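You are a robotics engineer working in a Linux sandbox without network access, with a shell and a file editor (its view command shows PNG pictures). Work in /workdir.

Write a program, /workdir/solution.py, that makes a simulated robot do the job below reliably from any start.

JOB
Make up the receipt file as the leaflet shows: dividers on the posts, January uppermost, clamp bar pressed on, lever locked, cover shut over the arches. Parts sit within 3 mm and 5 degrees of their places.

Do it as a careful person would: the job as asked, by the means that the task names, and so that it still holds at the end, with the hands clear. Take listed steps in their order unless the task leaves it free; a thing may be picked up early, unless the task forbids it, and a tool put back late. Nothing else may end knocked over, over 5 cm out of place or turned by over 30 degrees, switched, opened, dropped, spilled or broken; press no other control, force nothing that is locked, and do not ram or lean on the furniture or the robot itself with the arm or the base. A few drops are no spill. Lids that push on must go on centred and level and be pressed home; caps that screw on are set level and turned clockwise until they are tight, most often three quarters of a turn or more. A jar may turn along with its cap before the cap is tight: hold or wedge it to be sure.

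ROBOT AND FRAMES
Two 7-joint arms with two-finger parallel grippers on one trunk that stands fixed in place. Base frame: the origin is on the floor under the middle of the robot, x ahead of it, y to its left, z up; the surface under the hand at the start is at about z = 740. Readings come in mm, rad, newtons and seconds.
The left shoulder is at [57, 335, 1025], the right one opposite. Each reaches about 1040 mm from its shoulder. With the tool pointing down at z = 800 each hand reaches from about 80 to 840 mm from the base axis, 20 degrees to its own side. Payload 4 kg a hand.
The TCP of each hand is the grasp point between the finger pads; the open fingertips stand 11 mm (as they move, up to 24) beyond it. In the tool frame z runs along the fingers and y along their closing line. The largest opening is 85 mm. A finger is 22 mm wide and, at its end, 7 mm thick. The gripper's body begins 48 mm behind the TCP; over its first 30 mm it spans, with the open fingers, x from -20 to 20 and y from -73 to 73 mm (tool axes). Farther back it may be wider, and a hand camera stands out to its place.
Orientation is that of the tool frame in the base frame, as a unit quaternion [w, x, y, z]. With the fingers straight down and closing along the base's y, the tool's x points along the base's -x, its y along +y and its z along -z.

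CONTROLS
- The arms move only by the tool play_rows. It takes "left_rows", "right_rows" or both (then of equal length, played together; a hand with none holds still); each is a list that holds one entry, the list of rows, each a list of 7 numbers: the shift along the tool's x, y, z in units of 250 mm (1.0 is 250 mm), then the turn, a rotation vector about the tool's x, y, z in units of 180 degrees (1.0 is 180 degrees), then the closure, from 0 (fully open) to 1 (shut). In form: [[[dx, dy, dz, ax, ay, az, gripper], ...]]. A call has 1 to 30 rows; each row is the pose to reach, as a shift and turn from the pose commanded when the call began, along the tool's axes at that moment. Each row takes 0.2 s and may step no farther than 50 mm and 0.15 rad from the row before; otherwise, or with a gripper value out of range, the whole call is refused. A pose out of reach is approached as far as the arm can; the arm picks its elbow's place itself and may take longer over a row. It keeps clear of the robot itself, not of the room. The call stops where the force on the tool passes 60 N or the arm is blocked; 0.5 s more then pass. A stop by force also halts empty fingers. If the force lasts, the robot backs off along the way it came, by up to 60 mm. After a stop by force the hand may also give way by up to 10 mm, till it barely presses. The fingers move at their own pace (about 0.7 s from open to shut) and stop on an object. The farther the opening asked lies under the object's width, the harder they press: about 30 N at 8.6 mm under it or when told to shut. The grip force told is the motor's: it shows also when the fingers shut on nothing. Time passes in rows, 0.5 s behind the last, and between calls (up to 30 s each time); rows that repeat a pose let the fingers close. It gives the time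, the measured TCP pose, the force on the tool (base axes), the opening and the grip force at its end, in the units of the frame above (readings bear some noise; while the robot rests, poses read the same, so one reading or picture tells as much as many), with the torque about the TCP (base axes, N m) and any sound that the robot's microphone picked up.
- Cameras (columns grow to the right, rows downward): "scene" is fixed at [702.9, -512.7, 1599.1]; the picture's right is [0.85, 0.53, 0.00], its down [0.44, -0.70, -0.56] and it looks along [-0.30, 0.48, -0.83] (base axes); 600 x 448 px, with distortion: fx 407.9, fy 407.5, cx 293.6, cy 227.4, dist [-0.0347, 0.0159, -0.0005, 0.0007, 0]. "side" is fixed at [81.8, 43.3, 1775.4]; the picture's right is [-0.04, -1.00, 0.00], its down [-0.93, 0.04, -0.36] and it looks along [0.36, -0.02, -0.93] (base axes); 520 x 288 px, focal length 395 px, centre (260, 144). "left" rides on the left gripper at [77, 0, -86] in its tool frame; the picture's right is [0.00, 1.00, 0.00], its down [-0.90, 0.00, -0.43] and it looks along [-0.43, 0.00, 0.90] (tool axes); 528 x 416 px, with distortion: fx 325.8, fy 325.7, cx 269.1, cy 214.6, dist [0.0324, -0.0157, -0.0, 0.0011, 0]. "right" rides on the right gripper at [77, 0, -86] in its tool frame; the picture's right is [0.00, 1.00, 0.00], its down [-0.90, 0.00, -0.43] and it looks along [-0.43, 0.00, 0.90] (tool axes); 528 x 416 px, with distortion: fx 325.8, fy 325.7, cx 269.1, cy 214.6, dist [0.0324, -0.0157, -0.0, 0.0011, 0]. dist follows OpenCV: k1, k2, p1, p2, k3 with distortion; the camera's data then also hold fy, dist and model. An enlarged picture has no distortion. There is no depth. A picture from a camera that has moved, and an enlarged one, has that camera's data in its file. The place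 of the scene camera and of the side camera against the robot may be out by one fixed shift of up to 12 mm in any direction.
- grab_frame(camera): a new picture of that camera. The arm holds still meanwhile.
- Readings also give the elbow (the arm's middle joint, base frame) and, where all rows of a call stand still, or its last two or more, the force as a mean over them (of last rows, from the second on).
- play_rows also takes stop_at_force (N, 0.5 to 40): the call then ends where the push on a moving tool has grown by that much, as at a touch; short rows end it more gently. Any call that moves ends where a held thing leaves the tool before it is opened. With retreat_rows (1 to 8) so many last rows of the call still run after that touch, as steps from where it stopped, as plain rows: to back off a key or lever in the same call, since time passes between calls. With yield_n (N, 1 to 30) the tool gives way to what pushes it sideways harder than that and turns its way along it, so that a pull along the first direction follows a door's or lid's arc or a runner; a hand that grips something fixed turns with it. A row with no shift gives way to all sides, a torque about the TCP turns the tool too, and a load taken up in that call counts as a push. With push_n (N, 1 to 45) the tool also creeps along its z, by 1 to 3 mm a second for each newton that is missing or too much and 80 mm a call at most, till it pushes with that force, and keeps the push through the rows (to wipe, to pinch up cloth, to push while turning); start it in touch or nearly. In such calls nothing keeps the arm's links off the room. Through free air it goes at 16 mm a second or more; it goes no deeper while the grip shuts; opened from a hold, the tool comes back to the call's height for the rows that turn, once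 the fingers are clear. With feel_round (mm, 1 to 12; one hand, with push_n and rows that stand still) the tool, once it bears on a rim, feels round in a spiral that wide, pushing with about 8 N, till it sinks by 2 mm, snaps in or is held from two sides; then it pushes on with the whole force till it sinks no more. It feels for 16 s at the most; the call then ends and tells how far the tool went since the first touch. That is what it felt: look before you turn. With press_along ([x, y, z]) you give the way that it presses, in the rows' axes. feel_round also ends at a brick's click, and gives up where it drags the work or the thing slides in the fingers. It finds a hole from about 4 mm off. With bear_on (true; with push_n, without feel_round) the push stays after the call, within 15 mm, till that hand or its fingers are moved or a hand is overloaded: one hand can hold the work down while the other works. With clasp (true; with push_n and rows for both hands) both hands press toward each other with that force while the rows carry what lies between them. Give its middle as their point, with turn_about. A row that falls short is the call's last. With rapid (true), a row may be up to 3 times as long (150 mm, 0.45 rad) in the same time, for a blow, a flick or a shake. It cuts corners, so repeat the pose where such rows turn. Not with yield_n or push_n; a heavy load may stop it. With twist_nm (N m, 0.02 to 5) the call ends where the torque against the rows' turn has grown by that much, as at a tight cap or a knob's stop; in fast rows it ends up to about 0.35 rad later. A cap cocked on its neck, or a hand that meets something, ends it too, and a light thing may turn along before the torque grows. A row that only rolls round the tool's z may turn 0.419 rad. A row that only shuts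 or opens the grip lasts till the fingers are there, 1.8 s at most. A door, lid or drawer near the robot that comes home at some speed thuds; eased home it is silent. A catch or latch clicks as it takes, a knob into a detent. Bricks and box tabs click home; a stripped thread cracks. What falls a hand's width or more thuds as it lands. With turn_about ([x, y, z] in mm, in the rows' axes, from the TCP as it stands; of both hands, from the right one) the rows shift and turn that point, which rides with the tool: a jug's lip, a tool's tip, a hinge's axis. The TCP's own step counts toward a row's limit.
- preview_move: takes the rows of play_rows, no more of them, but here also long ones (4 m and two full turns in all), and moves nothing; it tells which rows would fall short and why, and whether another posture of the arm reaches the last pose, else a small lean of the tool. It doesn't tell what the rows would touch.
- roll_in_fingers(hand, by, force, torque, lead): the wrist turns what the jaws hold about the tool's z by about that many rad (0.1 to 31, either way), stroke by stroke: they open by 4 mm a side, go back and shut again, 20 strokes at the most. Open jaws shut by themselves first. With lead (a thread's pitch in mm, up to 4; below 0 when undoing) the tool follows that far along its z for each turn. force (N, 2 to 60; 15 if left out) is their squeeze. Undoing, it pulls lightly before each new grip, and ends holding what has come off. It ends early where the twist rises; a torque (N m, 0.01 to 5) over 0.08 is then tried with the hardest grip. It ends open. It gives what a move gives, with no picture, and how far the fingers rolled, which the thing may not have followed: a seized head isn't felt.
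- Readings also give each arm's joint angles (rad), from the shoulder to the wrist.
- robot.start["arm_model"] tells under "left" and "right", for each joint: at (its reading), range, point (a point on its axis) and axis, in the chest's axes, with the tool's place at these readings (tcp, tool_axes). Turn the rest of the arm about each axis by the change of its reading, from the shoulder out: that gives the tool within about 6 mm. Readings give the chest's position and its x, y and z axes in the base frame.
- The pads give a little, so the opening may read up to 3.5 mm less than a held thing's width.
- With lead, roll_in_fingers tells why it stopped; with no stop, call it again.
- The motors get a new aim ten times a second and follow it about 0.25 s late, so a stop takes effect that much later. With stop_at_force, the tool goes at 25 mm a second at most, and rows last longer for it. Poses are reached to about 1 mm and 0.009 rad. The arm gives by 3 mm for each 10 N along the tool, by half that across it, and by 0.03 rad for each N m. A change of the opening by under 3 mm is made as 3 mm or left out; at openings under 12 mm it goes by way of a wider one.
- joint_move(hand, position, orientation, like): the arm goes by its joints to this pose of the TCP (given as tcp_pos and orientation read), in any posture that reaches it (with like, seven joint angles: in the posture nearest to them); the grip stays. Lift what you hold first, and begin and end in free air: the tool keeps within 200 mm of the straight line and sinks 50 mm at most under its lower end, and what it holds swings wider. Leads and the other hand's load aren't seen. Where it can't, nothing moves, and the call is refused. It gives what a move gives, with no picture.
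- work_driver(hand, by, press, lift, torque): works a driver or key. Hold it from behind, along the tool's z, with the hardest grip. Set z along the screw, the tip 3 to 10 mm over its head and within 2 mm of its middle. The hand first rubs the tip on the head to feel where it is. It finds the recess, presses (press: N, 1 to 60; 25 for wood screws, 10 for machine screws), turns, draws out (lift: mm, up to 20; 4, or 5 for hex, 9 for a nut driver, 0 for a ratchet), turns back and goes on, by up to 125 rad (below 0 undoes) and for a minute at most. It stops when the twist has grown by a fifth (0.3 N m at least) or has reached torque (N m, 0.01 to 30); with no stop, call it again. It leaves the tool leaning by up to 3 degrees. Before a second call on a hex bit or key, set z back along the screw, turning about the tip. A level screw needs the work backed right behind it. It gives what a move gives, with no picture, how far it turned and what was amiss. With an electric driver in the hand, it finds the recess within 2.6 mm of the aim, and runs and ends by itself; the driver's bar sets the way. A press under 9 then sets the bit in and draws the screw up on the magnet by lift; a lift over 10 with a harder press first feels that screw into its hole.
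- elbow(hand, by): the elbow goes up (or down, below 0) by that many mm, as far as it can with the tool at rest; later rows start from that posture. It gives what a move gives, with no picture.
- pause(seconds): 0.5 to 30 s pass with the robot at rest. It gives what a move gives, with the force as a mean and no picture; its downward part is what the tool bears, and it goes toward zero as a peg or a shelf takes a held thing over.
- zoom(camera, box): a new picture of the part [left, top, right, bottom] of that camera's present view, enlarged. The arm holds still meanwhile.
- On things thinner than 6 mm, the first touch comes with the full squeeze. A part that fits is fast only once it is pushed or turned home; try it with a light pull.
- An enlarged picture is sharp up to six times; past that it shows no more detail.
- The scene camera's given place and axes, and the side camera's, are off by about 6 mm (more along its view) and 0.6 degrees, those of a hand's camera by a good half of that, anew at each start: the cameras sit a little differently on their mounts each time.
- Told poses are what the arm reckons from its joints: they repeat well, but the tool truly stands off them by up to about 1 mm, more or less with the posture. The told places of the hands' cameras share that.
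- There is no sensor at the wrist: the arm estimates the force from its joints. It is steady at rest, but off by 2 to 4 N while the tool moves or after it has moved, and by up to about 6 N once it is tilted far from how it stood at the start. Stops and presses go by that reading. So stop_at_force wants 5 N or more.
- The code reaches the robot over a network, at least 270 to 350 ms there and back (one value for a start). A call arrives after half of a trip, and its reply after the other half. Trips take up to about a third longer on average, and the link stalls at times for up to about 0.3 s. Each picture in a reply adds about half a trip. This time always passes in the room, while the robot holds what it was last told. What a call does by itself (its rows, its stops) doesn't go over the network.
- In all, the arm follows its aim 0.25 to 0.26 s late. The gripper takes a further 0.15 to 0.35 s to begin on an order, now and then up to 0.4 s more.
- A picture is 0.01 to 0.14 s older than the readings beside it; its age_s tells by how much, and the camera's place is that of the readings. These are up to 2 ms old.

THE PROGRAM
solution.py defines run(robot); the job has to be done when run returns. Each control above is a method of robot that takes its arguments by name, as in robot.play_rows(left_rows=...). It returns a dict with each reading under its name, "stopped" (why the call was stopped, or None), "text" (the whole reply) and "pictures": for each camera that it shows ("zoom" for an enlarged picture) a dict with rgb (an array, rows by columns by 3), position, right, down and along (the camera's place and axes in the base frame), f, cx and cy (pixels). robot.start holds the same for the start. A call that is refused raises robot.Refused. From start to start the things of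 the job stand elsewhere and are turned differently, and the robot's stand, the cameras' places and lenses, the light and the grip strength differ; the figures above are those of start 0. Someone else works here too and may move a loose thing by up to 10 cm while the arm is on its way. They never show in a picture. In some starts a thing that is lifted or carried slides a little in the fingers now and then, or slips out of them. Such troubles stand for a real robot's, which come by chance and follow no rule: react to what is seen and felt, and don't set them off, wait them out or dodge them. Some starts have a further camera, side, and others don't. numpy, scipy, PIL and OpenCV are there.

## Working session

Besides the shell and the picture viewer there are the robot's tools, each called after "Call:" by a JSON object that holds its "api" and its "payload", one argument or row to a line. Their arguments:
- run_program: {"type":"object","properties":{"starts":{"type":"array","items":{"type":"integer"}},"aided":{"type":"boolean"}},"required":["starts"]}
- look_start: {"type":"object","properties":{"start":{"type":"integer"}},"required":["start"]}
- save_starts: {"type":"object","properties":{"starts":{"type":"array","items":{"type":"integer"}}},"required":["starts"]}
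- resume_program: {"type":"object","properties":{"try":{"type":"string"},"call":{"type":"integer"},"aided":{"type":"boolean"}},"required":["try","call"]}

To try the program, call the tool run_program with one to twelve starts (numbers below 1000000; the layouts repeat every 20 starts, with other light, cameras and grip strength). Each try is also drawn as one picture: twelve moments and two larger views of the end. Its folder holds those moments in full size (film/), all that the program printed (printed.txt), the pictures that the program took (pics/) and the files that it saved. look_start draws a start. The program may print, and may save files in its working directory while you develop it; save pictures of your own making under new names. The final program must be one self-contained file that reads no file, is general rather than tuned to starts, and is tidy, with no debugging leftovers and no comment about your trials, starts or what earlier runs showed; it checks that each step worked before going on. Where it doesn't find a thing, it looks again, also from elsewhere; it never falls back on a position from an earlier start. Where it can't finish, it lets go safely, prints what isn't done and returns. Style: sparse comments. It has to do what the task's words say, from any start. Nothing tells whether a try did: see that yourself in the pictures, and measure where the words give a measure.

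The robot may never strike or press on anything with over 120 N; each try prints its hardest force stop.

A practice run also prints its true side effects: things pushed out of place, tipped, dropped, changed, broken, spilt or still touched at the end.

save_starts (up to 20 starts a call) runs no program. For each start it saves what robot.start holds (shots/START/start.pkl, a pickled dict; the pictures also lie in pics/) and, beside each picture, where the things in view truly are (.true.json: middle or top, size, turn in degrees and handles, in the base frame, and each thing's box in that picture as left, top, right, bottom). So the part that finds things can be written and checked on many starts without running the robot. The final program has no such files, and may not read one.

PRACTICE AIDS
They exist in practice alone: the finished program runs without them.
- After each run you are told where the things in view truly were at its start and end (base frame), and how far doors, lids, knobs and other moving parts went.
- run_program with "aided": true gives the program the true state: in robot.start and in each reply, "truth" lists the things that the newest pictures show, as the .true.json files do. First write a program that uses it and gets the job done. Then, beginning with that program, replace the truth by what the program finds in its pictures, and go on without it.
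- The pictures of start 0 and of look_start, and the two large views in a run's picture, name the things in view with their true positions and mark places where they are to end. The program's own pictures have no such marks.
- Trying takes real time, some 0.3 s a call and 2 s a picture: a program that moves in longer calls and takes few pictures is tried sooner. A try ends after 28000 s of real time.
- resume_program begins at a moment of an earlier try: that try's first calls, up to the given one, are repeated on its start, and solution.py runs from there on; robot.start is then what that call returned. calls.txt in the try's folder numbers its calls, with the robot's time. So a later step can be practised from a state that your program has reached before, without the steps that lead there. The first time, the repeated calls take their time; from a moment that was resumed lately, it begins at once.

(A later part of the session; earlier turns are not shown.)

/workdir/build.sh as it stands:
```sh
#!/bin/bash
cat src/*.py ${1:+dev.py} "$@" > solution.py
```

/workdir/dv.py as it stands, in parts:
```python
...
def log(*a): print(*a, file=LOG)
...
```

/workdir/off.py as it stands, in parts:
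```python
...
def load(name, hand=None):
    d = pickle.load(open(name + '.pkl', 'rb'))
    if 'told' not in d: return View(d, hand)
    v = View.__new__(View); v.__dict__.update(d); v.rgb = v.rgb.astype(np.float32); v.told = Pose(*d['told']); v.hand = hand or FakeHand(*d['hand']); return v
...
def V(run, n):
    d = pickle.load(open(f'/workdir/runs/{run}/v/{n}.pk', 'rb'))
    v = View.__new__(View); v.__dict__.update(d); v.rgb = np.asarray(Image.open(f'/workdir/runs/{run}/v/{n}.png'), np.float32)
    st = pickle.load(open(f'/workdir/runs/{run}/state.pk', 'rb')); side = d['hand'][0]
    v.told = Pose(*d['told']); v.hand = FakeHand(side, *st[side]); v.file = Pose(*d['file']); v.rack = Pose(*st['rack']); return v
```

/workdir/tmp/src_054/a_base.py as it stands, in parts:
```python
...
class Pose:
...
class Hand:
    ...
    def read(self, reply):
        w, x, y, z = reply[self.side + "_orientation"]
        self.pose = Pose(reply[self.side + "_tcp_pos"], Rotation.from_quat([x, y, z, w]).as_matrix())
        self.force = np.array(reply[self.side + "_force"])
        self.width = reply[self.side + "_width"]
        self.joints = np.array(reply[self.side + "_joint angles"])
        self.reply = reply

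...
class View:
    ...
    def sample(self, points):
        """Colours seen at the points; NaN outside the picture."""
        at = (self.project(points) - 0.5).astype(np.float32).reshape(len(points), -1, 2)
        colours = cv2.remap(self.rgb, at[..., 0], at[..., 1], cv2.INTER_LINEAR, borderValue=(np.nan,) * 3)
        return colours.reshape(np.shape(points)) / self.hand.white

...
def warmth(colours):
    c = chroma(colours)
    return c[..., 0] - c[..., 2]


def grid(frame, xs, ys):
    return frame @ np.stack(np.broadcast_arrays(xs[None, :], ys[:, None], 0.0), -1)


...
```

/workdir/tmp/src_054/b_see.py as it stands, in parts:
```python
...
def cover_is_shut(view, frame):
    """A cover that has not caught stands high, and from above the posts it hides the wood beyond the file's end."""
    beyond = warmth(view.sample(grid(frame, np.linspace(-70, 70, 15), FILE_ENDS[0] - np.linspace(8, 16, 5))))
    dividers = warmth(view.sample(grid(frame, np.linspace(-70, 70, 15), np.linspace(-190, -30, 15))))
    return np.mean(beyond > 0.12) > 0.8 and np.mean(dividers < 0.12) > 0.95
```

```bash
cd /workdir && python - <<'E'
p='src/b_see.py'
s=open(p).read()
old='''    dividers = warmth(view.sample(grid(frame, np.linspace(-70, 70, 15), np.linspace(-190, -30, 15))))
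    return np.mean(beyond > 0.12) > 0.8 and np.mean(dividers < 0.12) > 0.95'''
new='''    cover = warmth(view.sample(grid(frame, np.linspace(-70, 70, 15), np.linspace(-190, -30, 15))))
    wood = np.median(cover) + 0.09
    return np.mean(beyond > wood) > 0.8 and np.mean(cover < wood) > 0.95'''
assert old in s
open(p,'w').write(s.replace(old,new))
E
cat > t20.py <<'E'
exec(open('off.py').read())
import re
for f in sorted(glob.glob('runs/05[14]*/log.txt')+glob.glob('runs/033*/log.txt')):
    run=f.split('/')[1]; n=re.findall(r'cover_is_shut v \[(\d+)\]', open(f).read())[0]
    v=V(run,int(n)); F=Pose(*pickle.load(open(f'runs/{run}/v/{n}.pk','rb'))['file'])
    print(run[9:], cover_is_shut(v,F), end=' | ')
E
cat off.py | head -20; python t20.py; cat src/a_base.py
```

```text
import glob, pickle
for _f in sorted(glob.glob('/workdir/src/*.py')): exec(compile(open(_f).read(), _f, 'exec'))
exec(open('/workdir/dev.py').read())
class FakeHand:
    def __init__(s, side, e=None, w=None): s.side = side; s.mount_error = np.zeros(6) if e is None else e; s.white = np.ones(3, np.float32) if w is None else w
def load(name, hand=None):
    d = pickle.load(open(name + '.pkl', 'rb'))
    if 'told' not in d: return View(d, hand)
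    v = View.__new__(View); v.__dict__.update(d); v.rgb = v.rgb.astype(np.float32); v.told = Pose(*d['told']); v.hand = hand or FakeHand(*d['hand']); return v
def plan(view, frame, xr, yr, res=4, g=10, gain=1.3):
    im = np.nan_to_num(view.sample(grid(frame, np.arange(*xr, 1 / res), np.arange(yr[1], yr[0], -1 / res))))
    im = (255 * (im / 255) ** (1 / gain)).astype(np.uint8).copy()
    if g:
        ov = im.copy()
        for a in np.arange(np.ceil(xr[0] / g) * g, xr[1], g):
            x = int(round((a - xr[0]) * res)); cv2.line(ov, (x, 0), (x, im.shape[0]), (0, 255, 255), 1); cv2.putText(im, str(int(a)), (x + 2, 10), 0, 0.35, (255, 255, 0))
        for a in np.arange(np.ceil(yr[0] / g) * g, yr[1], g):
            y = int(round((yr[1] - a) * res)); cv2.line(ov, (0, y), (im.shape[1], y), (0, 255, 255), 1); cv2.putText(im, str(int(a)), (2, y - 2), 0, 0.35, (255, 255, 0))
        im = cv2.addWeighted(im, 0.8, ov, 0.2, 0)
    return im
60 True | 66 True | 68 True | 71 True | 72 True | 73 True | 74 True | 76 True | 80 True | 81 True | 82 True | 83 True | 84 True | 85 True | 87 True | 89 True | 90 True | 97 True | 98 True | 99 True | 102 True | 104 True | 86 True | 88 True | 91 True | 92 True | 93 True | 94 True | 95 True | 96 True | """Make up the receipt file: dividers on the posts, clamp bar, lever, cover.

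Lengths are in mm. The file's frame has its origin between the posts on the inside of the back board,
x across the file (away from the robot), y toward the front board and z up.
"""
from functools import partial

import cv2
import numpy as np
from scipy.ndimage import gaussian_filter1d
from scipy.optimize import least_squares, minimize
from scipy.spatial.transform import Rotation

X, Y, Z = np.eye(3)
CAMERA_AT, CAMERA_TILT = np.array([77.0, 0.0, -86.0]), 25.5
FULL_OPENING, FINGERTIP, OPEN_FINGERTIP = 85.0, 23.5, 11.0
PAD_FLANK, FINGER_CORNER = np.array([11.0, 46.5, -9.5]), np.array([11.0, 0.0, FINGERTIP])
CAMERA_CORNER = np.array([98.0, 25.0, -100.0])

FILE_Z = 750.0
FILE_HALF, FILE_ENDS, HINGES = 92.4, (-226.2, 408.2), (56.0, 127.0)
BOARD = (-102.0, 268.0, -248.0, 432.0)
LEAFLET_FOOT, LEAFLET_SLOPE = 280.0, 0.72
FINGER_HOLE = np.array([-57.8, 90.7, 0.0])
POST_X, POST_TOP, PLATE, RACK_TOP = 40.0, 48.6, 2.0, 146.0
SHEET_HALF, SHEET_MARGIN, SHEET_LENGTH, SHEET_THICKNESS, TAB = 74.0, 11.0, 210.0, 1.2, 12.0
BAR_PLATE, BAR_BLOCK = np.array([59.0, 7.5, 3.0]), np.array([14.0, 6.0, 16.0])

# June first, so that January lies uppermost; hues in degrees
DIVIDERS = {"purple": 268, "blue": 214, "green": 122, "pink": 338, "orange": 23, "yellow": 48}

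LEFT_POSTURE = (-0.33, 0.7, -1.2, 1.8, 0.6, 0.9, 0.4)
RIGHT_POSTURE = (-0.15, 1.0, -1.1, 1.6, 0.5, 0.7, 0.8)


class Failed(Exception):
    pass


class Lost(Failed):
    pass


# ---------------------------------------------------------------- geometry

def unit(v):
    v = np.asarray(v, float)
    return v / np.linalg.norm(v, axis=-1, keepdims=True)


def turn(axis, degrees):
    return Rotation.from_rotvec(unit(axis) * np.radians(degrees)).as_matrix()


def rotvec(R):
    return Rotation.from_matrix(R).as_rotvec()


class Pose:
    def __init__(self, p=(0, 0, 0), R=np.eye(3)):
        self.p, self.R = np.array(p, float), np.array(R, float)

    def __matmul__(self, other):
        if isinstance(other, Pose):
            return Pose(self @ other.p, self.R @ other.R)
        return np.asarray(other, float) @ self.R.T + self.p

    def __add__(self, shift):
        return Pose(self.p + shift, self.R)

    def inv(self):
        return Pose(-self.R.T @ self.p, self.R.T)

    def ahead(self, distance):
        return self + distance * self.R[:, 2]

    def yaw(self):
        return np.degrees(np.arctan2(self.R[1, 0], self.R[0, 0]))


def tool_axes(along, camera_side):
    z = unit(along)
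    x = unit(camera_side - z * (z @ camera_side))
    return np.column_stack([x, np.cross(z, x), z])


def view_pose(eye, along, camera_side):
    """The tool pose that puts the hand's camera at eye, looking along the given direction."""
    R = tool_axes(along, np.asarray(camera_side, float)) @ turn(Y, CAMERA_TILT)
    return Pose(eye - R @ CAMERA_AT, R)


OVER_POSTS = view_pose([-20, -10, 400], -Z, -Y)
OVER_RACK = [view_pose(eye, [0, 0.35, -1], Y) for eye in ([186, 150, 380], [165, 115, 385], [207, 130, 370])]
OVER_BOARD = view_pose([70, -170, 440], -Z, Y), view_pose([190, -40, 440], -Z, Y)
LEFT_ASIDE = view_pose([20, 380, 420], -Z, -Y)
CORNER_GRIP = Pose([80, -191, -0.5], turn(Z, 20) @ tool_axes(Y, X))
SHEET_IN_RACK = Pose([-0.5, -SHEET_MARGIN, -SHEET_HALF], turn(Y, -90))
DIVIDER_GRIP = SHEET_IN_RACK @ CORNER_GRIP
BAR_GRIP = Pose([0, 0, 9.3], tool_axes(turn(X, 35) @ -Z, -Y)).ahead(-FINGERTIP)


# ---------------------------------------------------------------- arms

class Kinematics:
    def __init__(self, start, side):
        model = start["arm_model"][side]
        chest = Pose(start["chest position"], np.transpose(start["chest axes"]))
        self.zero, self.limits = np.array(model["at"]), np.array(model["range"])
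        self.points, self.axes = chest @ model["point"], unit(model["axis"]) @ chest.R.T
        self.tool = chest @ Pose(model["tcp"], Rotation.from_matrix(np.transpose(model["tool_axes"])).as_matrix())

    def forward(self, q):
        link, points, axes = Pose(), [], []
        turns = Rotation.from_rotvec(self.axes * (q - self.zero)[:, None]).as_matrix()
        for point, axis, R in zip(self.points, self.axes, turns):
            points.append(link @ point)
            axes.append(link.R @ axis)
            link = link @ Pose(point - R @ point, R)
        return link @ self.tool, np.array(points), np.array(axes)

    def solve(self, goal, seed):
        """Joint angles for a pose, near the seed and away from the joints' ends."""
        seed = np.array(seed, float)
        low, high = self.limits.T
        q = seed.copy()
        for step in range(45):
            tool, points, axes = self.forward(q)
            error = np.r_[(goal.p - tool.p) / 300, rotvec(goal.R @ tool.R.T)]
            J = np.r_[np.cross(axes, tool.p - points).T / 300, axes.T]
            inverse = J.T @ np.linalg.inv(J @ J.T + 1e-3 * np.eye(6))
            change = inverse @ error
            if step < 30:
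                wish = 0.3 * (np.exp((low - q) / 0.3) - np.exp((q - high) / 0.3)) + 0.05 * (seed - q)
                change += (np.eye(7) - inverse @ J) @ wish
            q = np.clip(q + change / max(1, np.abs(change).max() / 0.4), low + 0.03, high - 0.03)
        return q


class Hand:
    """One arm with its gripper and camera; `aim` is the commanded pose and `pose` the measured one."""

    def __init__(self, robot, side):
        self.robot, self.side = robot, side
        self.kinematics = Kinematics(robot.start, side)
        self.mount_error, self.white = np.zeros(6), np.ones(3, np.float32)
        self.read(robot.start)
        self.aim, self.opening = self.pose, FULL_OPENING

    def read(self, reply):
        w, x, y, z = reply[self.side + "_orientation"]
        self.pose = Pose(reply[self.side + "_tcp_pos"], Rotation.from_quat([x, y, z, w]).as_matrix())
        self.force = np.array(reply[self.side + "_force"])
        self.width = reply[self.side + "_width"]
        self.joints = np.array(reply[self.side + "_joint angles"])
        self.reply = reply

    def play(self, poses, **options):
        """Runs through the poses, one a row; tells whether the call was stopped."""
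        for first in range(0, len(poses), 30):
            part = poses[first:first + 30]
            steps = [self.aim.inv() @ pose for pose in part]
            closure = 1 - self.opening / FULL_OPENING
            rows = [[*map(float, s.p / 250), *map(float, rotvec(s.R) / np.pi), closure] for s in steps]
            self.read(self.robot.play_rows(**{self.side + "_rows": [rows]}, **options))
            self.aim = part[-1]
            off = self.aim.inv() @ self.pose
            astray = np.linalg.norm(off.p) > 4 + 0.5 * np.linalg.norm(self.force) or np.linalg.norm(rotvec(off.R)) > 0.06
            if self.reply["stopped"] or astray:
                self.aim = self.pose
                if self.reply["stopped"] or "out of reach" in self.reply["text"]:
                    return True
        return False

    def move(self, *goals, step=40.0, step_turn=0.13, **options):
        poses, last = [], self.aim
        for goal in goals:
            swing = rotvec(last.R.T @ goal.R)
            n = int(max(np.linalg.norm(goal.p - last.p) / step, np.linalg.norm(swing) / step_turn)) + 1
            poses += [Pose(last.p + (goal.p - last.p) * k, last.R @ Rotation.from_rotvec(swing * k).as_matrix())
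                      for k in np.arange(1, n + 1) / n]
            last = goal
        return self.play(poses + [last], **options)

    def travel(self, *goals, **options):
        """A move through free air. A half turn goes with the camera forward, which keeps the wrist within its range."""
        way = [self.aim]
        for goal in goals:
            if np.linalg.norm(rotvec(way[-1].R.T @ goal.R)) > 2.2:
                way.append(Pose((way[-1].p + goal.p) / 2, tool_axes(way[-1].R[:, 2] + goal.R[:, 2], X)))
            way.append(goal)
        if self.move(*way[1:], **options):
            raise Failed(f"the {self.side} arm did not get through ({self.reply['stopped'] or 'out of reach'})")

    def press(self, force, *way, **options):
        self.move(self.aim, self.aim, *way, step=6, push_n=force, press_along=(-Z @ self.aim.R).tolist(), **options)

    def lift_off(self):
        """Ends a press, which leaves the commanded pose deeper than the tool."""
        self.move(self.aim + 40 * Z, step=20)
        self.aim = self.pose

    def settle(self, goal, points=((0, 0, 0),), within=0.8, tries=4):
        """Corrects the pose until the given points of the tool's frame are measured at their goal."""
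        for _ in range(tries):
            if np.linalg.norm(self.pose @ points - goal @ points, axis=1).max() < within:
                break
            self.aim = self.pose
            self.move(goal, step=15)

    def jump(self, goal, posture):
        x, y, z, w = Rotation.from_matrix(goal.R).as_quat().tolist()
        like = self.kinematics.solve(goal, posture).tolist()
        self.read(self.robot.joint_move(hand=self.side, position=goal.p.tolist(), orientation=[w, x, y, z], like=like))
        self.aim = self.pose if self.reply["stopped"] else goal

    def reaches(self, goal):
        tool = self.kinematics.forward(self.kinematics.solve(goal, self.joints))[0]
        return np.linalg.norm(tool.p - goal.p) < 3 and np.linalg.norm(rotvec(tool.R.T @ goal.R)) < 0.02

    def grip(self, opening):
        self.opening = float(opening)
        self.play([self.aim] * 3)

    def look(self):
        return View(self.robot.grab_frame(camera=self.side)["pictures"][self.side], self)

    def zoom(self, view, point, times):
        """An enlarged picture around a point; the hand stands as it did for the given view."""
        size = np.array(view.rgb.shape[1::-1])
        half = size / times / 2
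        middle = np.clip(view.project(point), half, size - half)
        box = np.r_[middle - half, middle + half].round().astype(int).tolist()
        return View(self.robot.zoom(camera=self.side, box=box)["pictures"]["zoom"], self)

    def close_up(self, point, times):
        return self.zoom(self.look(), point, times)


# ---------------------------------------------------------------- pictures

class View:
    """A picture from a hand's camera, with the camera's place corrected by the hand's mount error."""

    def __init__(self, picture, hand):
        self.rgb, self.hand = np.asarray(picture["rgb"], np.float32), hand
        self.told = Pose(picture["position"], np.column_stack([picture[k] for k in ("right", "down", "along")]))
        self.focal = np.array([picture["f"], picture.get("fy", picture["f"])])
        self.centre = np.array([picture["cx"], picture["cy"]])
        self.distortion = np.array(picture.get("dist", np.zeros(5)), float)

    @property
    def tool(self):
        return self.told @ Pose(CAMERA_AT, turn(Y, -CAMERA_TILT) @ turn(Z, 90)).inv()

    @property
    def camera(self):
        error = self.hand.mount_error
        return self.told @ Pose(error[:3], Rotation.from_rotvec(np.radians(error[3:])).as_matrix())

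    def project(self, points):
        local = self.camera.inv() @ points
        depth = np.maximum(local[..., 2], 1e-3)
        x, y = np.clip(local[..., 0] / depth, -1.2, 1.2), np.clip(local[..., 1] / depth, -1.2, 1.2)
        k1, k2, p1, p2, k3 = self.distortion
        r2 = x * x + y * y
        radial = 1 + r2 * (k1 + r2 * (k2 + r2 * k3))
        u = x * radial + 2 * p1 * x * y + p2 * (r2 + 2 * x * x)
        v = y * radial + 2 * p2 * x * y + p1 * (r2 + 2 * y * y)
        return np.stack([u, v], -1) * self.focal + self.centre

    def sample(self, points):
        """Colours seen at the points; NaN outside the picture."""
        at = (self.project(points) - 0.5).astype(np.float32).reshape(len(points), -1, 2)
        colours = cv2.remap(self.rgb, at[..., 0], at[..., 1], cv2.INTER_LINEAR, borderValue=(np.nan,) * 3)
        return colours.reshape(np.shape(points)) / self.hand.white

    def sight(self, points):
        """Directions toward the points in the camera's own axes, which no later correction changes."""
        return unit(self.camera.inv() @ points)

    def behind_fingers(self, points):
        x, y, z = np.moveaxis(self.sight(points), -1, 0)
        return (y > 0.16 * z) & (np.abs(x) > 0.32 * z)

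    def hit(self, sights, plane):
        """Where lines of sight meet the plane z = 0 of a frame, in that frame."""
        camera = plane.inv() @ self.camera
        rays = sights @ camera.R.T
        return camera.p - rays * (camera.p[2] / rays[..., 2:])

    def pixel(self, point):
        return np.linalg.norm(point - self.camera.p) / self.focal[0]


def chroma(colours):
    return colours / (colours.sum(-1, keepdims=True) + 10)


def warmth(colours):
    c = chroma(colours)
    return c[..., 0] - c[..., 2]


def grid(frame, xs, ys):
    return frame @ np.stack(np.broadcast_arrays(xs[None, :], ys[:, None], 0.0), -1)


def profiles(view, frame, points, normal, reach):
    """Colours along the normal through each point of a frame's plane, in steps of half a pixel."""
    step = view.pixel(frame @ points.mean(0)) / 2
    t = np.arange(-reach - 9 * step, reach + 9 * step, step)
    sideways = np.linspace(-1.5, 1.5, 5)[:, None] * np.cross(Z, normal)
    return t, view.sample(frame @ (points[:, None, None] + t[:, None, None] * normal + sideways)).mean(2)


def peaks(t, strength, choice=None):
    """Index and refined place of the highest value in each row, away from the row's ends."""
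    strength = np.nan_to_num(strength)
    rows = np.arange(len(strength))
    k = np.nan_to_num(strength if choice is None else choice)[:, 8:-8].argmax(1) + 8
    before, at, after = (strength[rows, k + d] for d in (-1, 0, 1))
    shift = np.clip(0.5 * (before - after) / np.minimum(before - 2 * at + after, -1e-9), -1.5, 1.5)
    return rows, k, t[k] + shift * (t[1] - t[0])


class Edge:
    """Points seen on a straight edge that lies at a known offset along a normal in some frame."""

    def __init__(self, view, frame, points, normal, found, good):
        self.view, self.normal, self.offset = view, normal, points[0] @ normal
        self.sights = view.sight(frame @ (points + found[:, None] * normal))[good]

    def misses(self, frame):
        return self.view.hit(self.sights, frame) @ self.normal - self.offset


def line(a, b, spacing):
    a, b = np.array([*a, 0.0]), np.array([*b, 0.0])
    return np.linspace(a, b, int(np.linalg.norm(b - a) / spacing) + 1)


def moved(frame, change):
    return Pose(frame.p + change[:3], turn(Z, change[3]) @ frame.R)
```

```bash
cd /workdir && sed -n 1,330p src/c_job.py
```

```text
# ---------------------------------------------------------------- the job

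class Fallen:
    """The tool's poses for taking up a divider that lies or leans on the board, face up or down."""

    def __init__(self, sheet, name):
        self.sheet, self.tab, self.up = sheet, tab_place(name), np.sign(sheet.R[2, 2])
        self.face = np.diag([self.up, 1, self.up])
        self.hinge = Pose(sheet @ (SHEET_MARGIN * Y), turn(Z, (sheet @ Pose(R=self.face)).yaw()))

    def take_at(self, x, yaw):
        self.yaw = yaw
        self.edge = np.array([x, SHEET_MARGIN - SHEET_LENGTH - TAB * (abs(x - self.tab) < 27), 0])
        self.grip = Pose([x + 0.9 * yaw, *CORNER_GRIP.p[1:]], turn(Z, yaw) @ tool_axes(Y, X))
        self.pinch = self.sheet @ self.grip @ Pose(R=turn(X, -10 * self.up))
        self.foot = self.sheet @ self.edge - 12 * Z
        self.high = self.foot[2] > FILE_Z + 40
        self.beside = self.ramp(self.foot - self.hinge.R @ self.face @ turn(Z, yaw) @ (18 * Y), 7, 50)

    def raised(self, angle):
        return self.hinge @ Pose(R=turn(X, -angle)) @ Pose(-SHEET_MARGIN * Y, self.face)

    def fingertip(self, y, lean_right, lean_back):
        """Shut fingers with their lowest corner on the divider's middle line."""
        axes = turn(Y, -lean_back) @ self.hinge.R @ tool_axes(turn(X, lean_right) @ -Z, -Y)
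        return Pose(self.sheet @ (y * Y) - axes @ FINGER_CORNER, axes)

    def ramp(self, point, overlap, pitch):
        """The lower pad of fingers that are 60 mm apart lies at the point, with its tip so far beyond."""
        axes = self.hinge.R @ self.face @ turn(Z, self.yaw) @ tool_axes(turn(X, -pitch * self.up) @ Y, X)
        return Pose(point - axes @ [0, 30 * self.up, 19 - overlap], axes)


class Job:
    def __init__(self, robot):
        self.robot = robot
        self.left, self.right = Hand(robot, "left"), Hand(robot, "right")
        self.file = self.rack = self.rack_view = self.posts_view = None

    def survey(self):
        left, right = hands = self.left, self.right
        views = [View(self.robot.start["pictures"][hand.side], hand) for hand in hands]
        for view in views:
            balance_white(view)
        for x, y in ((420, 100), (480, -100), (380, 0)):
            rough = spot_file(views)
            if rough is not None:
                right.jump(rough @ view_pose([40, -170, 420], -Z, Y), RIGHT_POSTURE)
                views.append(right.look())
                left.jump(rough @ view_pose([20, 240, 420], -Z, -Y), LEFT_POSTURE)
                views.append(left.look())
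                left.travel(rough @ OVER_POSTS)
                views.append(left.look())
                right.travel(rough @ OVER_RACK[0])
                views.append(right.look())
                self.file = self.rack = calibrate(rough, views, hands)
                self.rack_view = views[-1]
                if self.file is not None:
                    return
            left.jump(view_pose([x, y + 220, 1220], -Z, -Y), LEFT_POSTURE)
            right.jump(view_pose([x, y - 220, 1220], -Z, Y), RIGHT_POSTURE)
            views = [hand.look() for hand in hands]
        raise Failed("the file was not found")

    def watch_posts(self):
        """A picture from above the posts, which also keeps track of the file, for it lies loose."""
        self.posts_view = self.left.look()
        self.file = follow_file(self.posts_view, self.file) or self.file
        return self.posts_view

    def carry(self, *goals, **options):
        """Moves the right hand with a thing in it; tells whether it met something."""
        hand = self.right
        try:
            hand.travel(*goals, **options)
            stop = None
        except Failed as failure:
            stop = failure
            hand.grip(0)
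        if hand.width < 0.6:
            raise Lost("it slipped out of the fingers")
        if stop and "stop_at_force" not in options:
            raise stop
        return stop is not None

    def align(self, goal, hold):
        """Brings the holes of the held thing to their goal."""
        self.carry(goal @ hold.inv(), step=15)
        self.right.settle(goal @ hold.inv(), hold @ [POST_X * X, -POST_X * X])

    def height(self, hold):
        return (self.file.inv() @ self.right.pose @ hold).p[2]

    # ------------------------------------------------------------ dividers

    def file_divider(self, name, level):
        hand, fallen = self.right, None
        for attempt in range(8):
            try:
                if fallen is None:
                    if hold := self.draw_divider(name, OVER_RACK[attempt % 3]):
                        return self.thread_divider(name, level, hold)
                elif attempt % 2 == 0 and abs(fallen.R[2, 2]) > 0.95:
                    self.push_divider(Fallen(fallen, name))
                else:
                    return self.thread_divider(name, level, self.gather_divider(Fallen(fallen, name)))
            except Lost:
                hand.opening = 12
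                hand.move(hand.aim.ahead(-40), hand.aim.ahead(-40) + 60 * Z)
            hand.move(self.lifted(hand, 220))
            hand.opening, views = FULL_OPENING, []
            for lookout in OVER_BOARD:
                hand.travel(self.file @ lookout)
                views.append(hand.look())
            fallen, self.rack_view = find_fallen(views, self.file, name), None
            if fallen and fallen.R[2, 2] > 0.9 and np.all(np.abs((self.file.inv() @ fallen).p) < [4, 4, 28]):
                return self.square_divider(name, level)
        raise Failed("it could not be taken up")

    def draw_divider(self, name, overlook):
        """Draws a divider from the rack by its tab corner and gives its pose in the tool's frame."""
        hand = self.right
        divider = self.rack_view and find_divider(self.rack_view, self.rack, name)
        if divider is None:
            hand.opening = FULL_OPENING
            hand.travel(self.lifted(hand, 220), self.rack @ overlook)
            self.rack_view = hand.look()
            divider = find_divider(self.rack_view, self.rack, name)
            if divider is None:
                return None
        hand.opening = 12
        lookout = (Pose(divider.p, self.rack.R) @ DIVIDER_GRIP).ahead(-45) + 40 * Z
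        hand.travel(self.lifted(hand, lookout.p[2] - FILE_Z), lookout)
        divider = find_divider(hand.close_up(divider @ (-100 * Y), 1.8), self.rack, name)
        if divider is None:
            return None
        grip = divider @ DIVIDER_GRIP
        hand.travel(grip.ahead(-45))
        hand.settle(grip.ahead(-45))
        hand.move(grip, step=12, stop_at_force=6)
        if np.linalg.norm(hand.pose.p - grip.p) < 5:
            hand.grip(0)
        if not 0.6 < hand.width < 2.2:
            hand.grip(12)
            hand.travel(hand.aim.ahead(-45))
            return None
        hold = hand.pose.inv() @ divider @ SHEET_IN_RACK
        self.carry(grip + 40 * Z, step=15)
        clear = self.rack @ Pose([(self.rack.inv() @ grip.p)[0], -229, 207], DIVIDER_GRIP.R)
        stage = self.slanted(-35, POST_TOP + 15) @ hold.inv()
        self.carry(grip + self.rack.R @ [0, -100, 60], clear, stage + 30 * Z, stage)
        return hold

    def gather_divider(self, fallen):
        """Takes up a fallen divider by its tab end, turns it face up, and gives its pose in the tool's frame."""
        hand = self.right
        # the usual corner where the leaflet leaves room for the camera, else a place farther in
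        for x, yaw in ((62, 20), (30, 10), (0, 20), (0, 0), (-55, 0), (-55, -25)):
            fallen.take_at(x, yaw)
            poses = [fallen.pinch] if fallen.high else [fallen.beside, fallen.raised(20) @ fallen.grip]
            across, _, height = np.transpose([self.rack.inv() @ pose @ CAMERA_CORNER for pose in poses])
            poses.append(self.slanted(-20, 30) @ fallen.grip)
            if np.all(across < LEAFLET_FOOT + LEAFLET_SLOPE * height) and all(map(hand.reaches, poses)):
                break
        else:
            raise Failed("it lies where the hand cannot take it")
        if fallen.high:
            hand.opening = 30
            hand.travel(fallen.pinch.ahead(-55) + 100 * Z, fallen.pinch.ahead(-55) + 15 * Z)
            if not hand.move(fallen.pinch.ahead(-55), fallen.pinch, step=6, stop_at_force=6):
                hand.grip(0)
        else:
            self.scoop_divider(fallen)
        if not 0.6 < hand.width < 8:
            raise Lost("the fingers missed it")
        upright = [self.rack @ Pose([130, -27, 240]) @ SHEET_IN_RACK @ fallen.grip] if fallen.up < 0 else []
        stage = self.slanted(-35, POST_TOP + 15) @ fallen.grip
        self.carry(hand.aim + 150 * Z, *upright, stage + 60 * Z, stage, step=25)
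        return fallen.grip.inv()

    def scoop_divider(self, fallen):
        """A finger, tipped into a ramp, lifts the tab end, while the left hand pins the other end if it gets there."""
        left, hand = self.left, self.right
        hand.opening = 60
        hand.travel(fallen.beside + 150 * Z, fallen.beside + 45 * Z)
        hand.move(fallen.beside, step=3, stop_at_force=5)
        hand.move(hand.aim + Z)
        # an end that is propped up on the posts is left alone
        pins = [fallen.fingertip(0, *leans) for leans in ((12, 0), (12, 25), (0, 25)) if fallen.hinge.p[2] < FILE_Z + 35]
        pin = next((pin for pin in pins if left.reaches(pin + 170 * Z) and left.reaches(pin + -20 * Z)), None)
        if pin:
            left.opening = 0
            if not left.move(pin + 170 * Z) and not left.move(pin + 25 * Z, step=5, stop_at_force=6):
                left.move(pin + -30 * Z, step=3, stop_at_force=5)
                left.press(6, bear_on=True)
                fallen.hinge.p[2] = (left.pose @ FINGER_CORNER)[2]
        foot = fallen.foot + (hand.aim.p[2] - fallen.beside.p[2]) * Z
        hand.move(fallen.ramp(foot, 7, 50), step=2, stop_at_force=6)
        tilt = max(20, np.degrees((foot - fallen.hinge.p)[2] / SHEET_LENGTH) + 14)
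        hand.travel(fallen.ramp(foot + 12 * Z, 8, 48), fallen.ramp(fallen.raised(tilt - 7) @ fallen.edge, 18, tilt + 8),
                    fallen.raised(tilt) @ fallen.grip, step=5, step_turn=0.05)
        hand.grip(0)
        if pin:
            left.lift_off()
            left.travel(self.lifted(left, 200))
            left.opening = FULL_OPENING
            left.travel(self.file @ OVER_POSTS)

    def push_divider(self, fallen):
        """Pushes a flat divider by its punched end until the other juts out over the board, so that a finger gets under it."""
        hand, behind = self.right, fallen.fingertip(SHEET_MARGIN + 7, 20, 0)
        way = (self.rack.inv() @ fallen.sheet @ ((SHEET_MARGIN - SHEET_LENGTH) * Y))[1] - BOARD[2] + 25
        if way < 10 or not hand.reaches(behind):
            return
        self.left.travel(self.file @ LEFT_ASIDE)
        hand.opening = 0
        hand.travel(behind + 170 * Z)
        if not hand.move(behind + 20 * Z, step=5, stop_at_force=6):
            hand.move(behind + -6 * Z, step=2, stop_at_force=5)
            hand.move(hand.aim + self.rack.R @ (-min(way, 90) * Y), step=4, stop_at_force=10)
        hand.travel(self.lifted(hand, 220), self.file @ OVER_BOARD[0])
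        self.left.travel(self.file @ OVER_POSTS)

    def slanted(self, y, z, yaw=0):
        """A divider's pose with its tab end raised, so that the hand clears the table."""
        return self.file @ Pose([0, y, z], turn(Z, yaw) @ turn(X, -15))

    def lifted(self, hand, height):
        return hand.aim + max(0, FILE_Z + height - hand.aim.p[2]) * Z

    def see_sheet(self, view, name, expected):
        rough = spot_sheet(view, expected, name) if view else expected
        return rough and fit_sheet(self.left.zoom(self.posts_view, rough @ (-20 * Y), 3), rough, name)

    def thread_divider(self, name, level, hold):
        hand = self.right

        def tool(y, z, yaw=0):
            return self.slanted(y, z, yaw) @ hold.inv()

        for attempt in range(4):
            if attempt:
                self.carry(tool(0, POST_TOP + 15), tool(-35 - 6 * attempt, POST_TOP + 15), step=10)
            view = self.watch_posts()
            sheet = self.see_sheet(view, name, hand.pose @ hold)
            for _ in range(3):
                if sheet is None:
                    break
                hold = hand.pose.inv() @ sheet
                self.align(self.slanted(-0.4, POST_TOP + 11), hold)
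                self.watch_posts()
                sheet = self.see_sheet(None, name, hand.pose @ hold)
                if sheet and np.abs((self.file.inv() @ sheet @ (POST_X * X))[:2] - [POST_X, -0.4]).max() < 1.1:
                    break
            if sheet is None:
                continue
            hold = hand.pose.inv() @ sheet
            # the slight turn makes up for the drag of the finger that lays it down
            bottom = tool(0, 8.5 + level, 1.3)
            stopped = self.carry(tool(-0.4, POST_TOP - 6), tool(0, 25), bottom, step=5, stop_at_force=5)
            if stopped and 20 < self.height(hold) < POST_TOP - 12:
                self.carry(bottom, step=5, stop_at_force=7)
            if self.height(hold) < 24:
                break
        else:
            raise Failed("its holes did not find the posts")
        self.lay_down(level)
        self.square_divider(name, level)

    def square_divider(self, name, level):
        """The holes have play: where the divider lies askew, the side of the fingers pushes it straight."""
        hand = self.right
        for _ in range(3):
            self.watch_posts()
            sheet = self.see_sheet(None, name, self.file + (PLATE + SHEET_THICKNESS * (level + 1)) * Z)
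            if sheet is None or np.linalg.norm((self.file.inv() @ sheet).p[:2]) > 4:
                raise Lost("it is not seen lying on the posts")
            off, y, _ = self.file.inv() @ sheet @ [0, SHEET_MARGIN - SHEET_LENGTH / 2, 0]
            if abs(off) < 1.7:
                return

            side = np.sign(off)
            # on the near side the arm reaches down only with the tool leaning
            axes = turn(Y, 22 if side < 0 else -3) @ tool_axes(-Z, X)

            def finger(gap, z):
                return self.file @ Pose([side * (SHEET_HALF + gap), y - 20, z] - axes @ [-11 * side, 0, FINGERTIP], axes)

            low = max(SHEET_THICKNESS * level - 0.5, 1)
            hand.opening = 0
            hand.travel(self.lifted(hand, 80), finger(9, 60), finger(9, low + 6))
            hand.settle(finger(9, low + 6))
            hand.move(finger(9, low), step=3, stop_at_force=5)
            hand.move(finger(1.3 * (side < 0), low), step=2, stop_at_force=5)
            hand.travel(finger(6, low + 1), finger(6, 60), finger(6, 60) + self.file.R @ [0, -130, 30], step=20)

    def lay_down(self, level):
        """The fingers open and the lower one, tipped into a ramp, lets the divider's tab end down onto the pile."""
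        hand, pile = self.right, SHEET_THICKNESS * level
        inward = turn(Z, 20) @ Y

        def ramp(overlap, height, pitch=45):
            axes = tool_axes(turn(np.cross(Z, inward), pitch) @ inward, turn(Z, 20) @ X)
            aside = np.interp(overlap, [0, 18], [0.8 + 0.45 * level, 0])
            tip = [SHEET_HALF + 6.5 + aside, SHEET_MARGIN - SHEET_LENGTH, height] + overlap * inward
            return self.file @ Pose(tip - axes @ [0, hand.opening / 2, FINGERTIP - 1], axes)

        hand.grip(14)
        hand.travel(self.slanted(0, 8.5 + level) @ CORNER_GRIP, ramp(18, pile + 25, 32), step=8, step_turn=0.06)
        hand.opening = 32
        low = max(pile + 2.5, 6.5)
        hand.travel(ramp(12, pile + 7.5), ramp(6.5, pile + 6.5), ramp(0.5, low), ramp(-14, low), step=3, step_turn=0.05)
        hand.travel(hand.aim.ahead(-40))

    # ------------------------------------------------------------ clamp bar

    def mount_bar(self):
        for _ in range(4):
            try:
                bar = self.find_bar()
                lies = self.file.inv() @ bar
                # close to the lever only the leaning grip has room
                if not (lies.R[2, 2] > 0.98 and abs(lies.R[0, 0]) > 0.9 and abs(lies.p[0]) < 25 and -45 < lies.p[1] < 5):
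                    bar = self.stage_bar(bar)
                if bar is not None and self.press_bar(bar):
                    return
            except Lost:
                pass
```

```bash
cd /workdir && sed -n 330,580p src/c_job.py
```

```text
                pass
            self.right.grip(42)
            self.right.move(self.right.aim.ahead(-40))
        raise Failed("it could not be brought onto the posts")

    def find_bar(self):
        hand = self.right
        self.left.travel(self.file @ LEFT_ASIDE)
        hand.opening = FULL_OPENING
        hand.travel(self.lifted(hand, 200))
        for eye in ([140, -70, 400], [110, 130, 400], [40, -200, 400], [220, -180, 400], [20, 20, 400]):
            hand.travel(self.file @ view_pose(eye, -Z, Y))
            for place in spot_bar(hand.look(), self.file):
                across = place.R[:, 1] * -np.sign(place.R[:, 1] @ [1, 0.5, 0])
                views = []
                for offset in (270 * Z + 140 * across, 290 * Z - 30 * across):
                    hand.travel(view_pose(place.p + offset, -offset, Y))
                    views.append(hand.close_up(place.p, 2.4))
                bar = fit_bar(views, place)
                if bar is not None:
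                    return bar
        raise Failed("it was not found")

    def stage_bar(self, bar):
        """Lays the bar flat on the dividers, however it lay, and gives its pose there."""
        hand = self.right
        level = turn(Z, bar.yaw() % 180)
        normal = level.T @ bar.R[:, 2]
        roll = np.degrees(np.arctan2(-normal[1], normal[2]))
        on_its_side = abs(roll) > 70
        if on_its_side:
            roll = np.copysign(96, roll)
        bar = Pose(bar @ (9.5 * Z) + 1.5 * Z, level @ turn(X, roll)).ahead(-9.5)
        lean = np.clip(roll, -18, 18)
        askew = roll - lean
        tip = bar @ ((5.5 + 11 * abs(np.sin(np.radians(askew)))) * Z)
        grip = Pose(tip, level @ turn(X, lean) @ tool_axes(-Z, -Y)).ahead(-FINGERTIP)
        hand.opening = 42
        hand.travel(Pose([*grip.p[:2], FILE_Z + 170], grip.R), grip.ahead(-45))
        if not self.take_bar(grip, 8 * on_its_side):
            return None
        hold = hand.pose.inv() @ bar
        rest = askew - np.clip(askew, -40, 40)
        place = self.file @ Pose([0, -100, 8.5], turn(Z, 180 * (askew > 10)))
        down = place @ Pose(BAR_PLATE[1] * abs(np.sin(np.radians(rest))) * Z, turn(X, rest)) @ hold.inv()
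        self.carry(hand.aim + 25 * Z, step=12)
        self.carry(self.lifted(hand, 170), Pose([*down.p[:2], FILE_Z + 170], down.R), down + 8 * Z)
        self.carry(down + -5 * Z, step=2, stop_at_force=5)
        hand.grip(42)
        hand.travel(hand.aim.ahead(-30))
        return place

    def take_bar(self, grip, deeper=0):
        """Closes on the ends of the block, at most so much deeper than planned where the fingertips find room."""
        hand = self.right
        hand.travel(grip.ahead(-25))
        hand.settle(grip.ahead(-25))
        if hand.move(grip.ahead(deeper), step=5, stop_at_force=6):
            if (grip.inv() @ hand.pose).p[2] < -6:
                return False
            hand.move(hand.aim.ahead(-1.5))
        hand.grip(0)
        return abs(hand.width - 2 * BAR_BLOCK[0]) < 3.5

    def press_bar(self, bar):
        hand = self.right

        def on_pile(pose):
            return Pose([*pose.p[:2], FILE_Z + 8.5], turn(Z, (pose.yaw() + 90) % 180 - 90))

        hand.opening = 42
        hand.travel(self.lifted(hand, 120), (on_pile(bar) @ BAR_GRIP).ahead(-110))
        self.left.travel(self.file @ OVER_POSTS)
        bar = fit_plate(self.left.zoom(self.watch_posts(), bar.p, 4), on_pile(bar))
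        if bar is None or not self.take_bar(on_pile(bar) @ BAR_GRIP):
            return False
        bar = on_pile(bar)
        hold = hand.pose.inv() @ bar

        def at(y, z):
            return self.file @ Pose([0, y, z])

        for attempt in range(4):
            shown = self.file @ Pose([-3, -22 - 5 * attempt, POST_TOP + 8])
            self.carry(hand.aim + (POST_TOP + 9 - self.height(hold)) * Z, shown @ hold.inv(), step=20)
            bar = fit_plate(self.left.zoom(self.watch_posts(), shown.p, 4), hand.pose @ hold)
            if bar is None:
                continue
            hold = hand.pose.inv() @ bar
            self.align(at(0, POST_TOP + 6), hold)
            self.carry(at(0, 9) @ hold.inv(), step=3, stop_at_force=10)
            if self.height(hold) < POST_TOP - 10:
                break
        else:
            raise Failed("its holes did not find the posts")
        for force in (28, 38):
            hand.press(force)
            if "heard" in hand.reply["text"]:
                break
        hand.grip(40)
        hand.lift_off()
        hand.travel(hand.aim.ahead(-60))
        bar = fit_plate(self.left.zoom(self.posts_view, self.file.p, 4), at(0, 8))
        if bar is None or np.linalg.norm((self.file.inv() @ bar).p[:2]) > 3:
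            raise Failed("it is not seen lying on the posts")
        return True

    # ------------------------------------------------------------ lever and cover

    def hold_file_down(self):
        hand = self.right
        if hand.opening == 0:
            return
        hand.opening = 0
        touch = self.file @ Pose([0, -100, 8], tool_axes(turn(X, 20) @ -Z, -Y)).ahead(-FINGERTIP)
        hand.travel(Pose([*touch.p[:2], max(hand.aim.p[2], touch.p[2] + 40)], touch.R), touch + 9 * Z)
        hand.move(touch + -6 * Z, step=3, stop_at_force=6)
        hand.press(20, bear_on=True)

    def lock_lever(self):
        hand = self.left
        axes, corner, pivot = turn(Y, -10) @ tool_axes(-Z, X), np.array([-11, 0, FINGERTIP]), np.array([19, 8, 16])

        def finger(angle):
            return self.file @ Pose(pivot + turn(Y, angle) @ [-94, 0, 2] - axes @ corner, axes)

        for _ in range(3):
            self.watch_posts()
            self.hold_file_down()
            hand.grip(0)
            hand.travel(finger(78) + 100 * Z, finger(78) + 30 * Z, finger(76))
            jammed = hand.play([finger(angle) for angle in np.linspace(76, 6, 29)] + [finger(6)], stop_at_force=25)
            # past its dead point the lever snaps down by itself, and the finger then finds it lying flat
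            felt = not jammed and hand.move(finger(-7), step=2, stop_at_force=8)
            x, _, z = self.file.inv() @ hand.pose @ corner - pivot
            angle = np.degrees(np.arctan2(z - 2, -x))
            hand.travel(hand.aim + 30 * Z, self.lifted(hand, 200))
            hand.opening = FULL_OPENING
            hand.travel(self.file @ OVER_POSTS)
            if felt and -3 < angle < 4:
                return
        raise Failed("it did not snap down")

    def shut_cover(self):
        for _ in range(3):
            self.raise_front_board()
            if self.fold_cover():
                break
            self.left.travel(self.file @ OVER_POSTS)
        else:
            raise Failed("the front board did not stay up")
        for depth in (3, 6, 9):
            self.press_cover(depth)
            self.left.travel(self.file @ OVER_POSTS)
            if cover_is_shut(self.left.look(), self.file):
                return
            self.left.travel(self.file @ LEFT_ASIDE)
        raise Failed("it did not catch on the arches")

    def raise_front_board(self):
        """One fingertip presses on the board's free edge and takes it up by friction."""
        hand, tip = self.left, np.array([0, -FULL_OPENING / 2, OPEN_FINGERTIP])
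        self.watch_posts()
        self.hold_file_down()

        def finger(y, z, tilt=4):
            axes = turn(X, -tilt) @ tool_axes(-Z, X)
            return self.file @ Pose([0, y, z] - axes @ tip, axes)

        beside = FILE_ENDS[1] + 5
        hand.travel(finger(beside, 200), finger(beside, 5))
        hand.move(finger(beside, -7), step=2, stop_at_force=5)
        z = (self.file.inv() @ hand.pose @ tip)[2]
        hand.move(finger(beside - 14, z), step=2, stop_at_force=8)
        radius = (self.file.inv() @ hand.pose @ tip)[1] - HINGES[1] - 5
        hand.move(finger(HINGES[1] + radius, z))
        hand.play([finger(HINGES[1] + radius * np.cos(np.radians(angle)), z + radius * np.sin(np.radians(angle)),
                          np.interp(angle, [0, 40], [4, 10])) for angle in np.r_[2:20:2, 20:99.1:79 / 30, 99]])
        hand.travel(hand.aim + 15 * Z, hand.aim + self.file.R @ [0, 40, 30], Pose(self.file @ [0, 330, 340], hand.aim.R))

    def fold_cover(self):
        """Pinches the upright board and steers the spine upright first, so that the board comes down over the arches."""
        hand = self.right

        def jaws(spine, board, tilt, side=0):
            axes = turn(X, tilt) @ tool_axes(-Z, X)
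            return self.file @ Pose(free_edge(spine, board) - axes @ [0, side, FINGERTIP - 15], axes)

        hand.lift_off()
        hand.opening = 44
        hand.travel(Pose(self.file @ [0, -100, 330], hand.aim.R), jaws(0, 99, 9).ahead(-30))
        hand.move(jaws(0, 99, 9), step=10, stop_at_force=6)
        hand.grip(0)
        if not 1 < hand.width < 5:
            hand.grip(44)
            hand.travel(hand.aim.ahead(-40), Pose(self.file @ [0, -100, 330], hand.aim.R))
            return False
        if hand.play([jaws(90 * min(1, 1.2 * k), 99 + 66 * k, 9 + 66 * k) for k in np.r_[np.linspace(0, 1, 29)[1:], 1]]):
            raise Failed("it stuck on its way")
        hand.opening = 16
        hand.move(jaws(90, 165, 75, 7), step=4)
        hand.play([jaws(90, board, 75, 7) for board in np.r_[np.linspace(165, 186, 15)[1:], 186]], stop_at_force=6)
        hand.travel(hand.aim + self.file.R @ (-25 * Y), step=5)
        return True

    def press_cover(self, depth):
        hand = self.right
        spot = free_edge(90, 191) + turn(X, 191) @ [0, -30, -1]
        touch = self.file @ Pose(spot, turn(X, 11) @ tool_axes(-Z, X)).ahead(-FINGERTIP)
        hand.opening = 0
        hand.travel(self.lifted(hand, 130), touch.ahead(-70), touch.ahead(-40))
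        hand.move(touch.ahead(depth), step=3, stop_at_force=15)
        hand.travel(touch.ahead(-100), touch.ahead(-100) + self.file.R @ [0, -120, 120])

    def let_go(self):
        """Sets down whatever is held and lifts both hands clear."""
        for hand in (self.right, self.left):
            try:
                if hand.opening == 0 and hand.width > 0.6:
                    hand.move(hand.aim + min(0, FILE_Z + 15 - hand.aim.p[2]) * Z, step=5, stop_at_force=6)
                    hand.grip(hand.width + 14)
                    hand.move(hand.aim.ahead(-50), step=12, stop_at_force=10)
                hand.move(self.lifted(hand, 250), step=12, stop_at_force=10)
            except self.robot.Refused:
                continue


def free_edge(spine, board):
    """The middle of the front board's free edge in the file's frame, with spine and board raised by these angles."""
    first, second = HINGES
    return [0, first, -1] + turn(X, spine) @ ((second - first) * Y) + turn(X, board) @ ((FILE_ENDS[1] - second) * Y)


def run(robot):
    job = Job(robot)
    steps = [("find the file", job.survey)]
    for level, name in enumerate(DIVIDERS):
        steps.append((f"put the {name} divider on the posts", partial(job.file_divider, name, level)))
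    steps += [("press the clamp bar on", job.mount_bar), ("lock the lever", job.lock_lever), ("shut the cover", job.shut_cover)]
    for number, (task, step) in enumerate(steps):
        try:
            step()
        except (Failed, robot.Refused) as trouble:
            job.let_go()
            print(f"Could not {task}: {trouble}. Not done:", "; ".join(task for task, _ in steps[number:]))
            return
    print("The file is made up and shut.")
```

```bash
cd /workdir && rm -rf tmp/src_055 && cp -r src tmp/src_055 && ./build.sh && python -m pyflakes solution.py 2>&1 | head; python -c "import ast;ast.parse(open('solution.py').read())" && grep -n "open(\|pickle\|truth\|np.save\|imwrite\|print(" solution.py; wc -l solution.py; md5sum solution.py
```

```text
python3.13: No module named pyflakes
1293:            print(f"Could not {task}: {trouble}. Not done:", "; ".join(task for task, _ in steps[number:]))
1295:    print("The file is made up and shut.")
1295 solution.py
66cf1ed4555bdb06afeefcf6944c5299  solution.py
```

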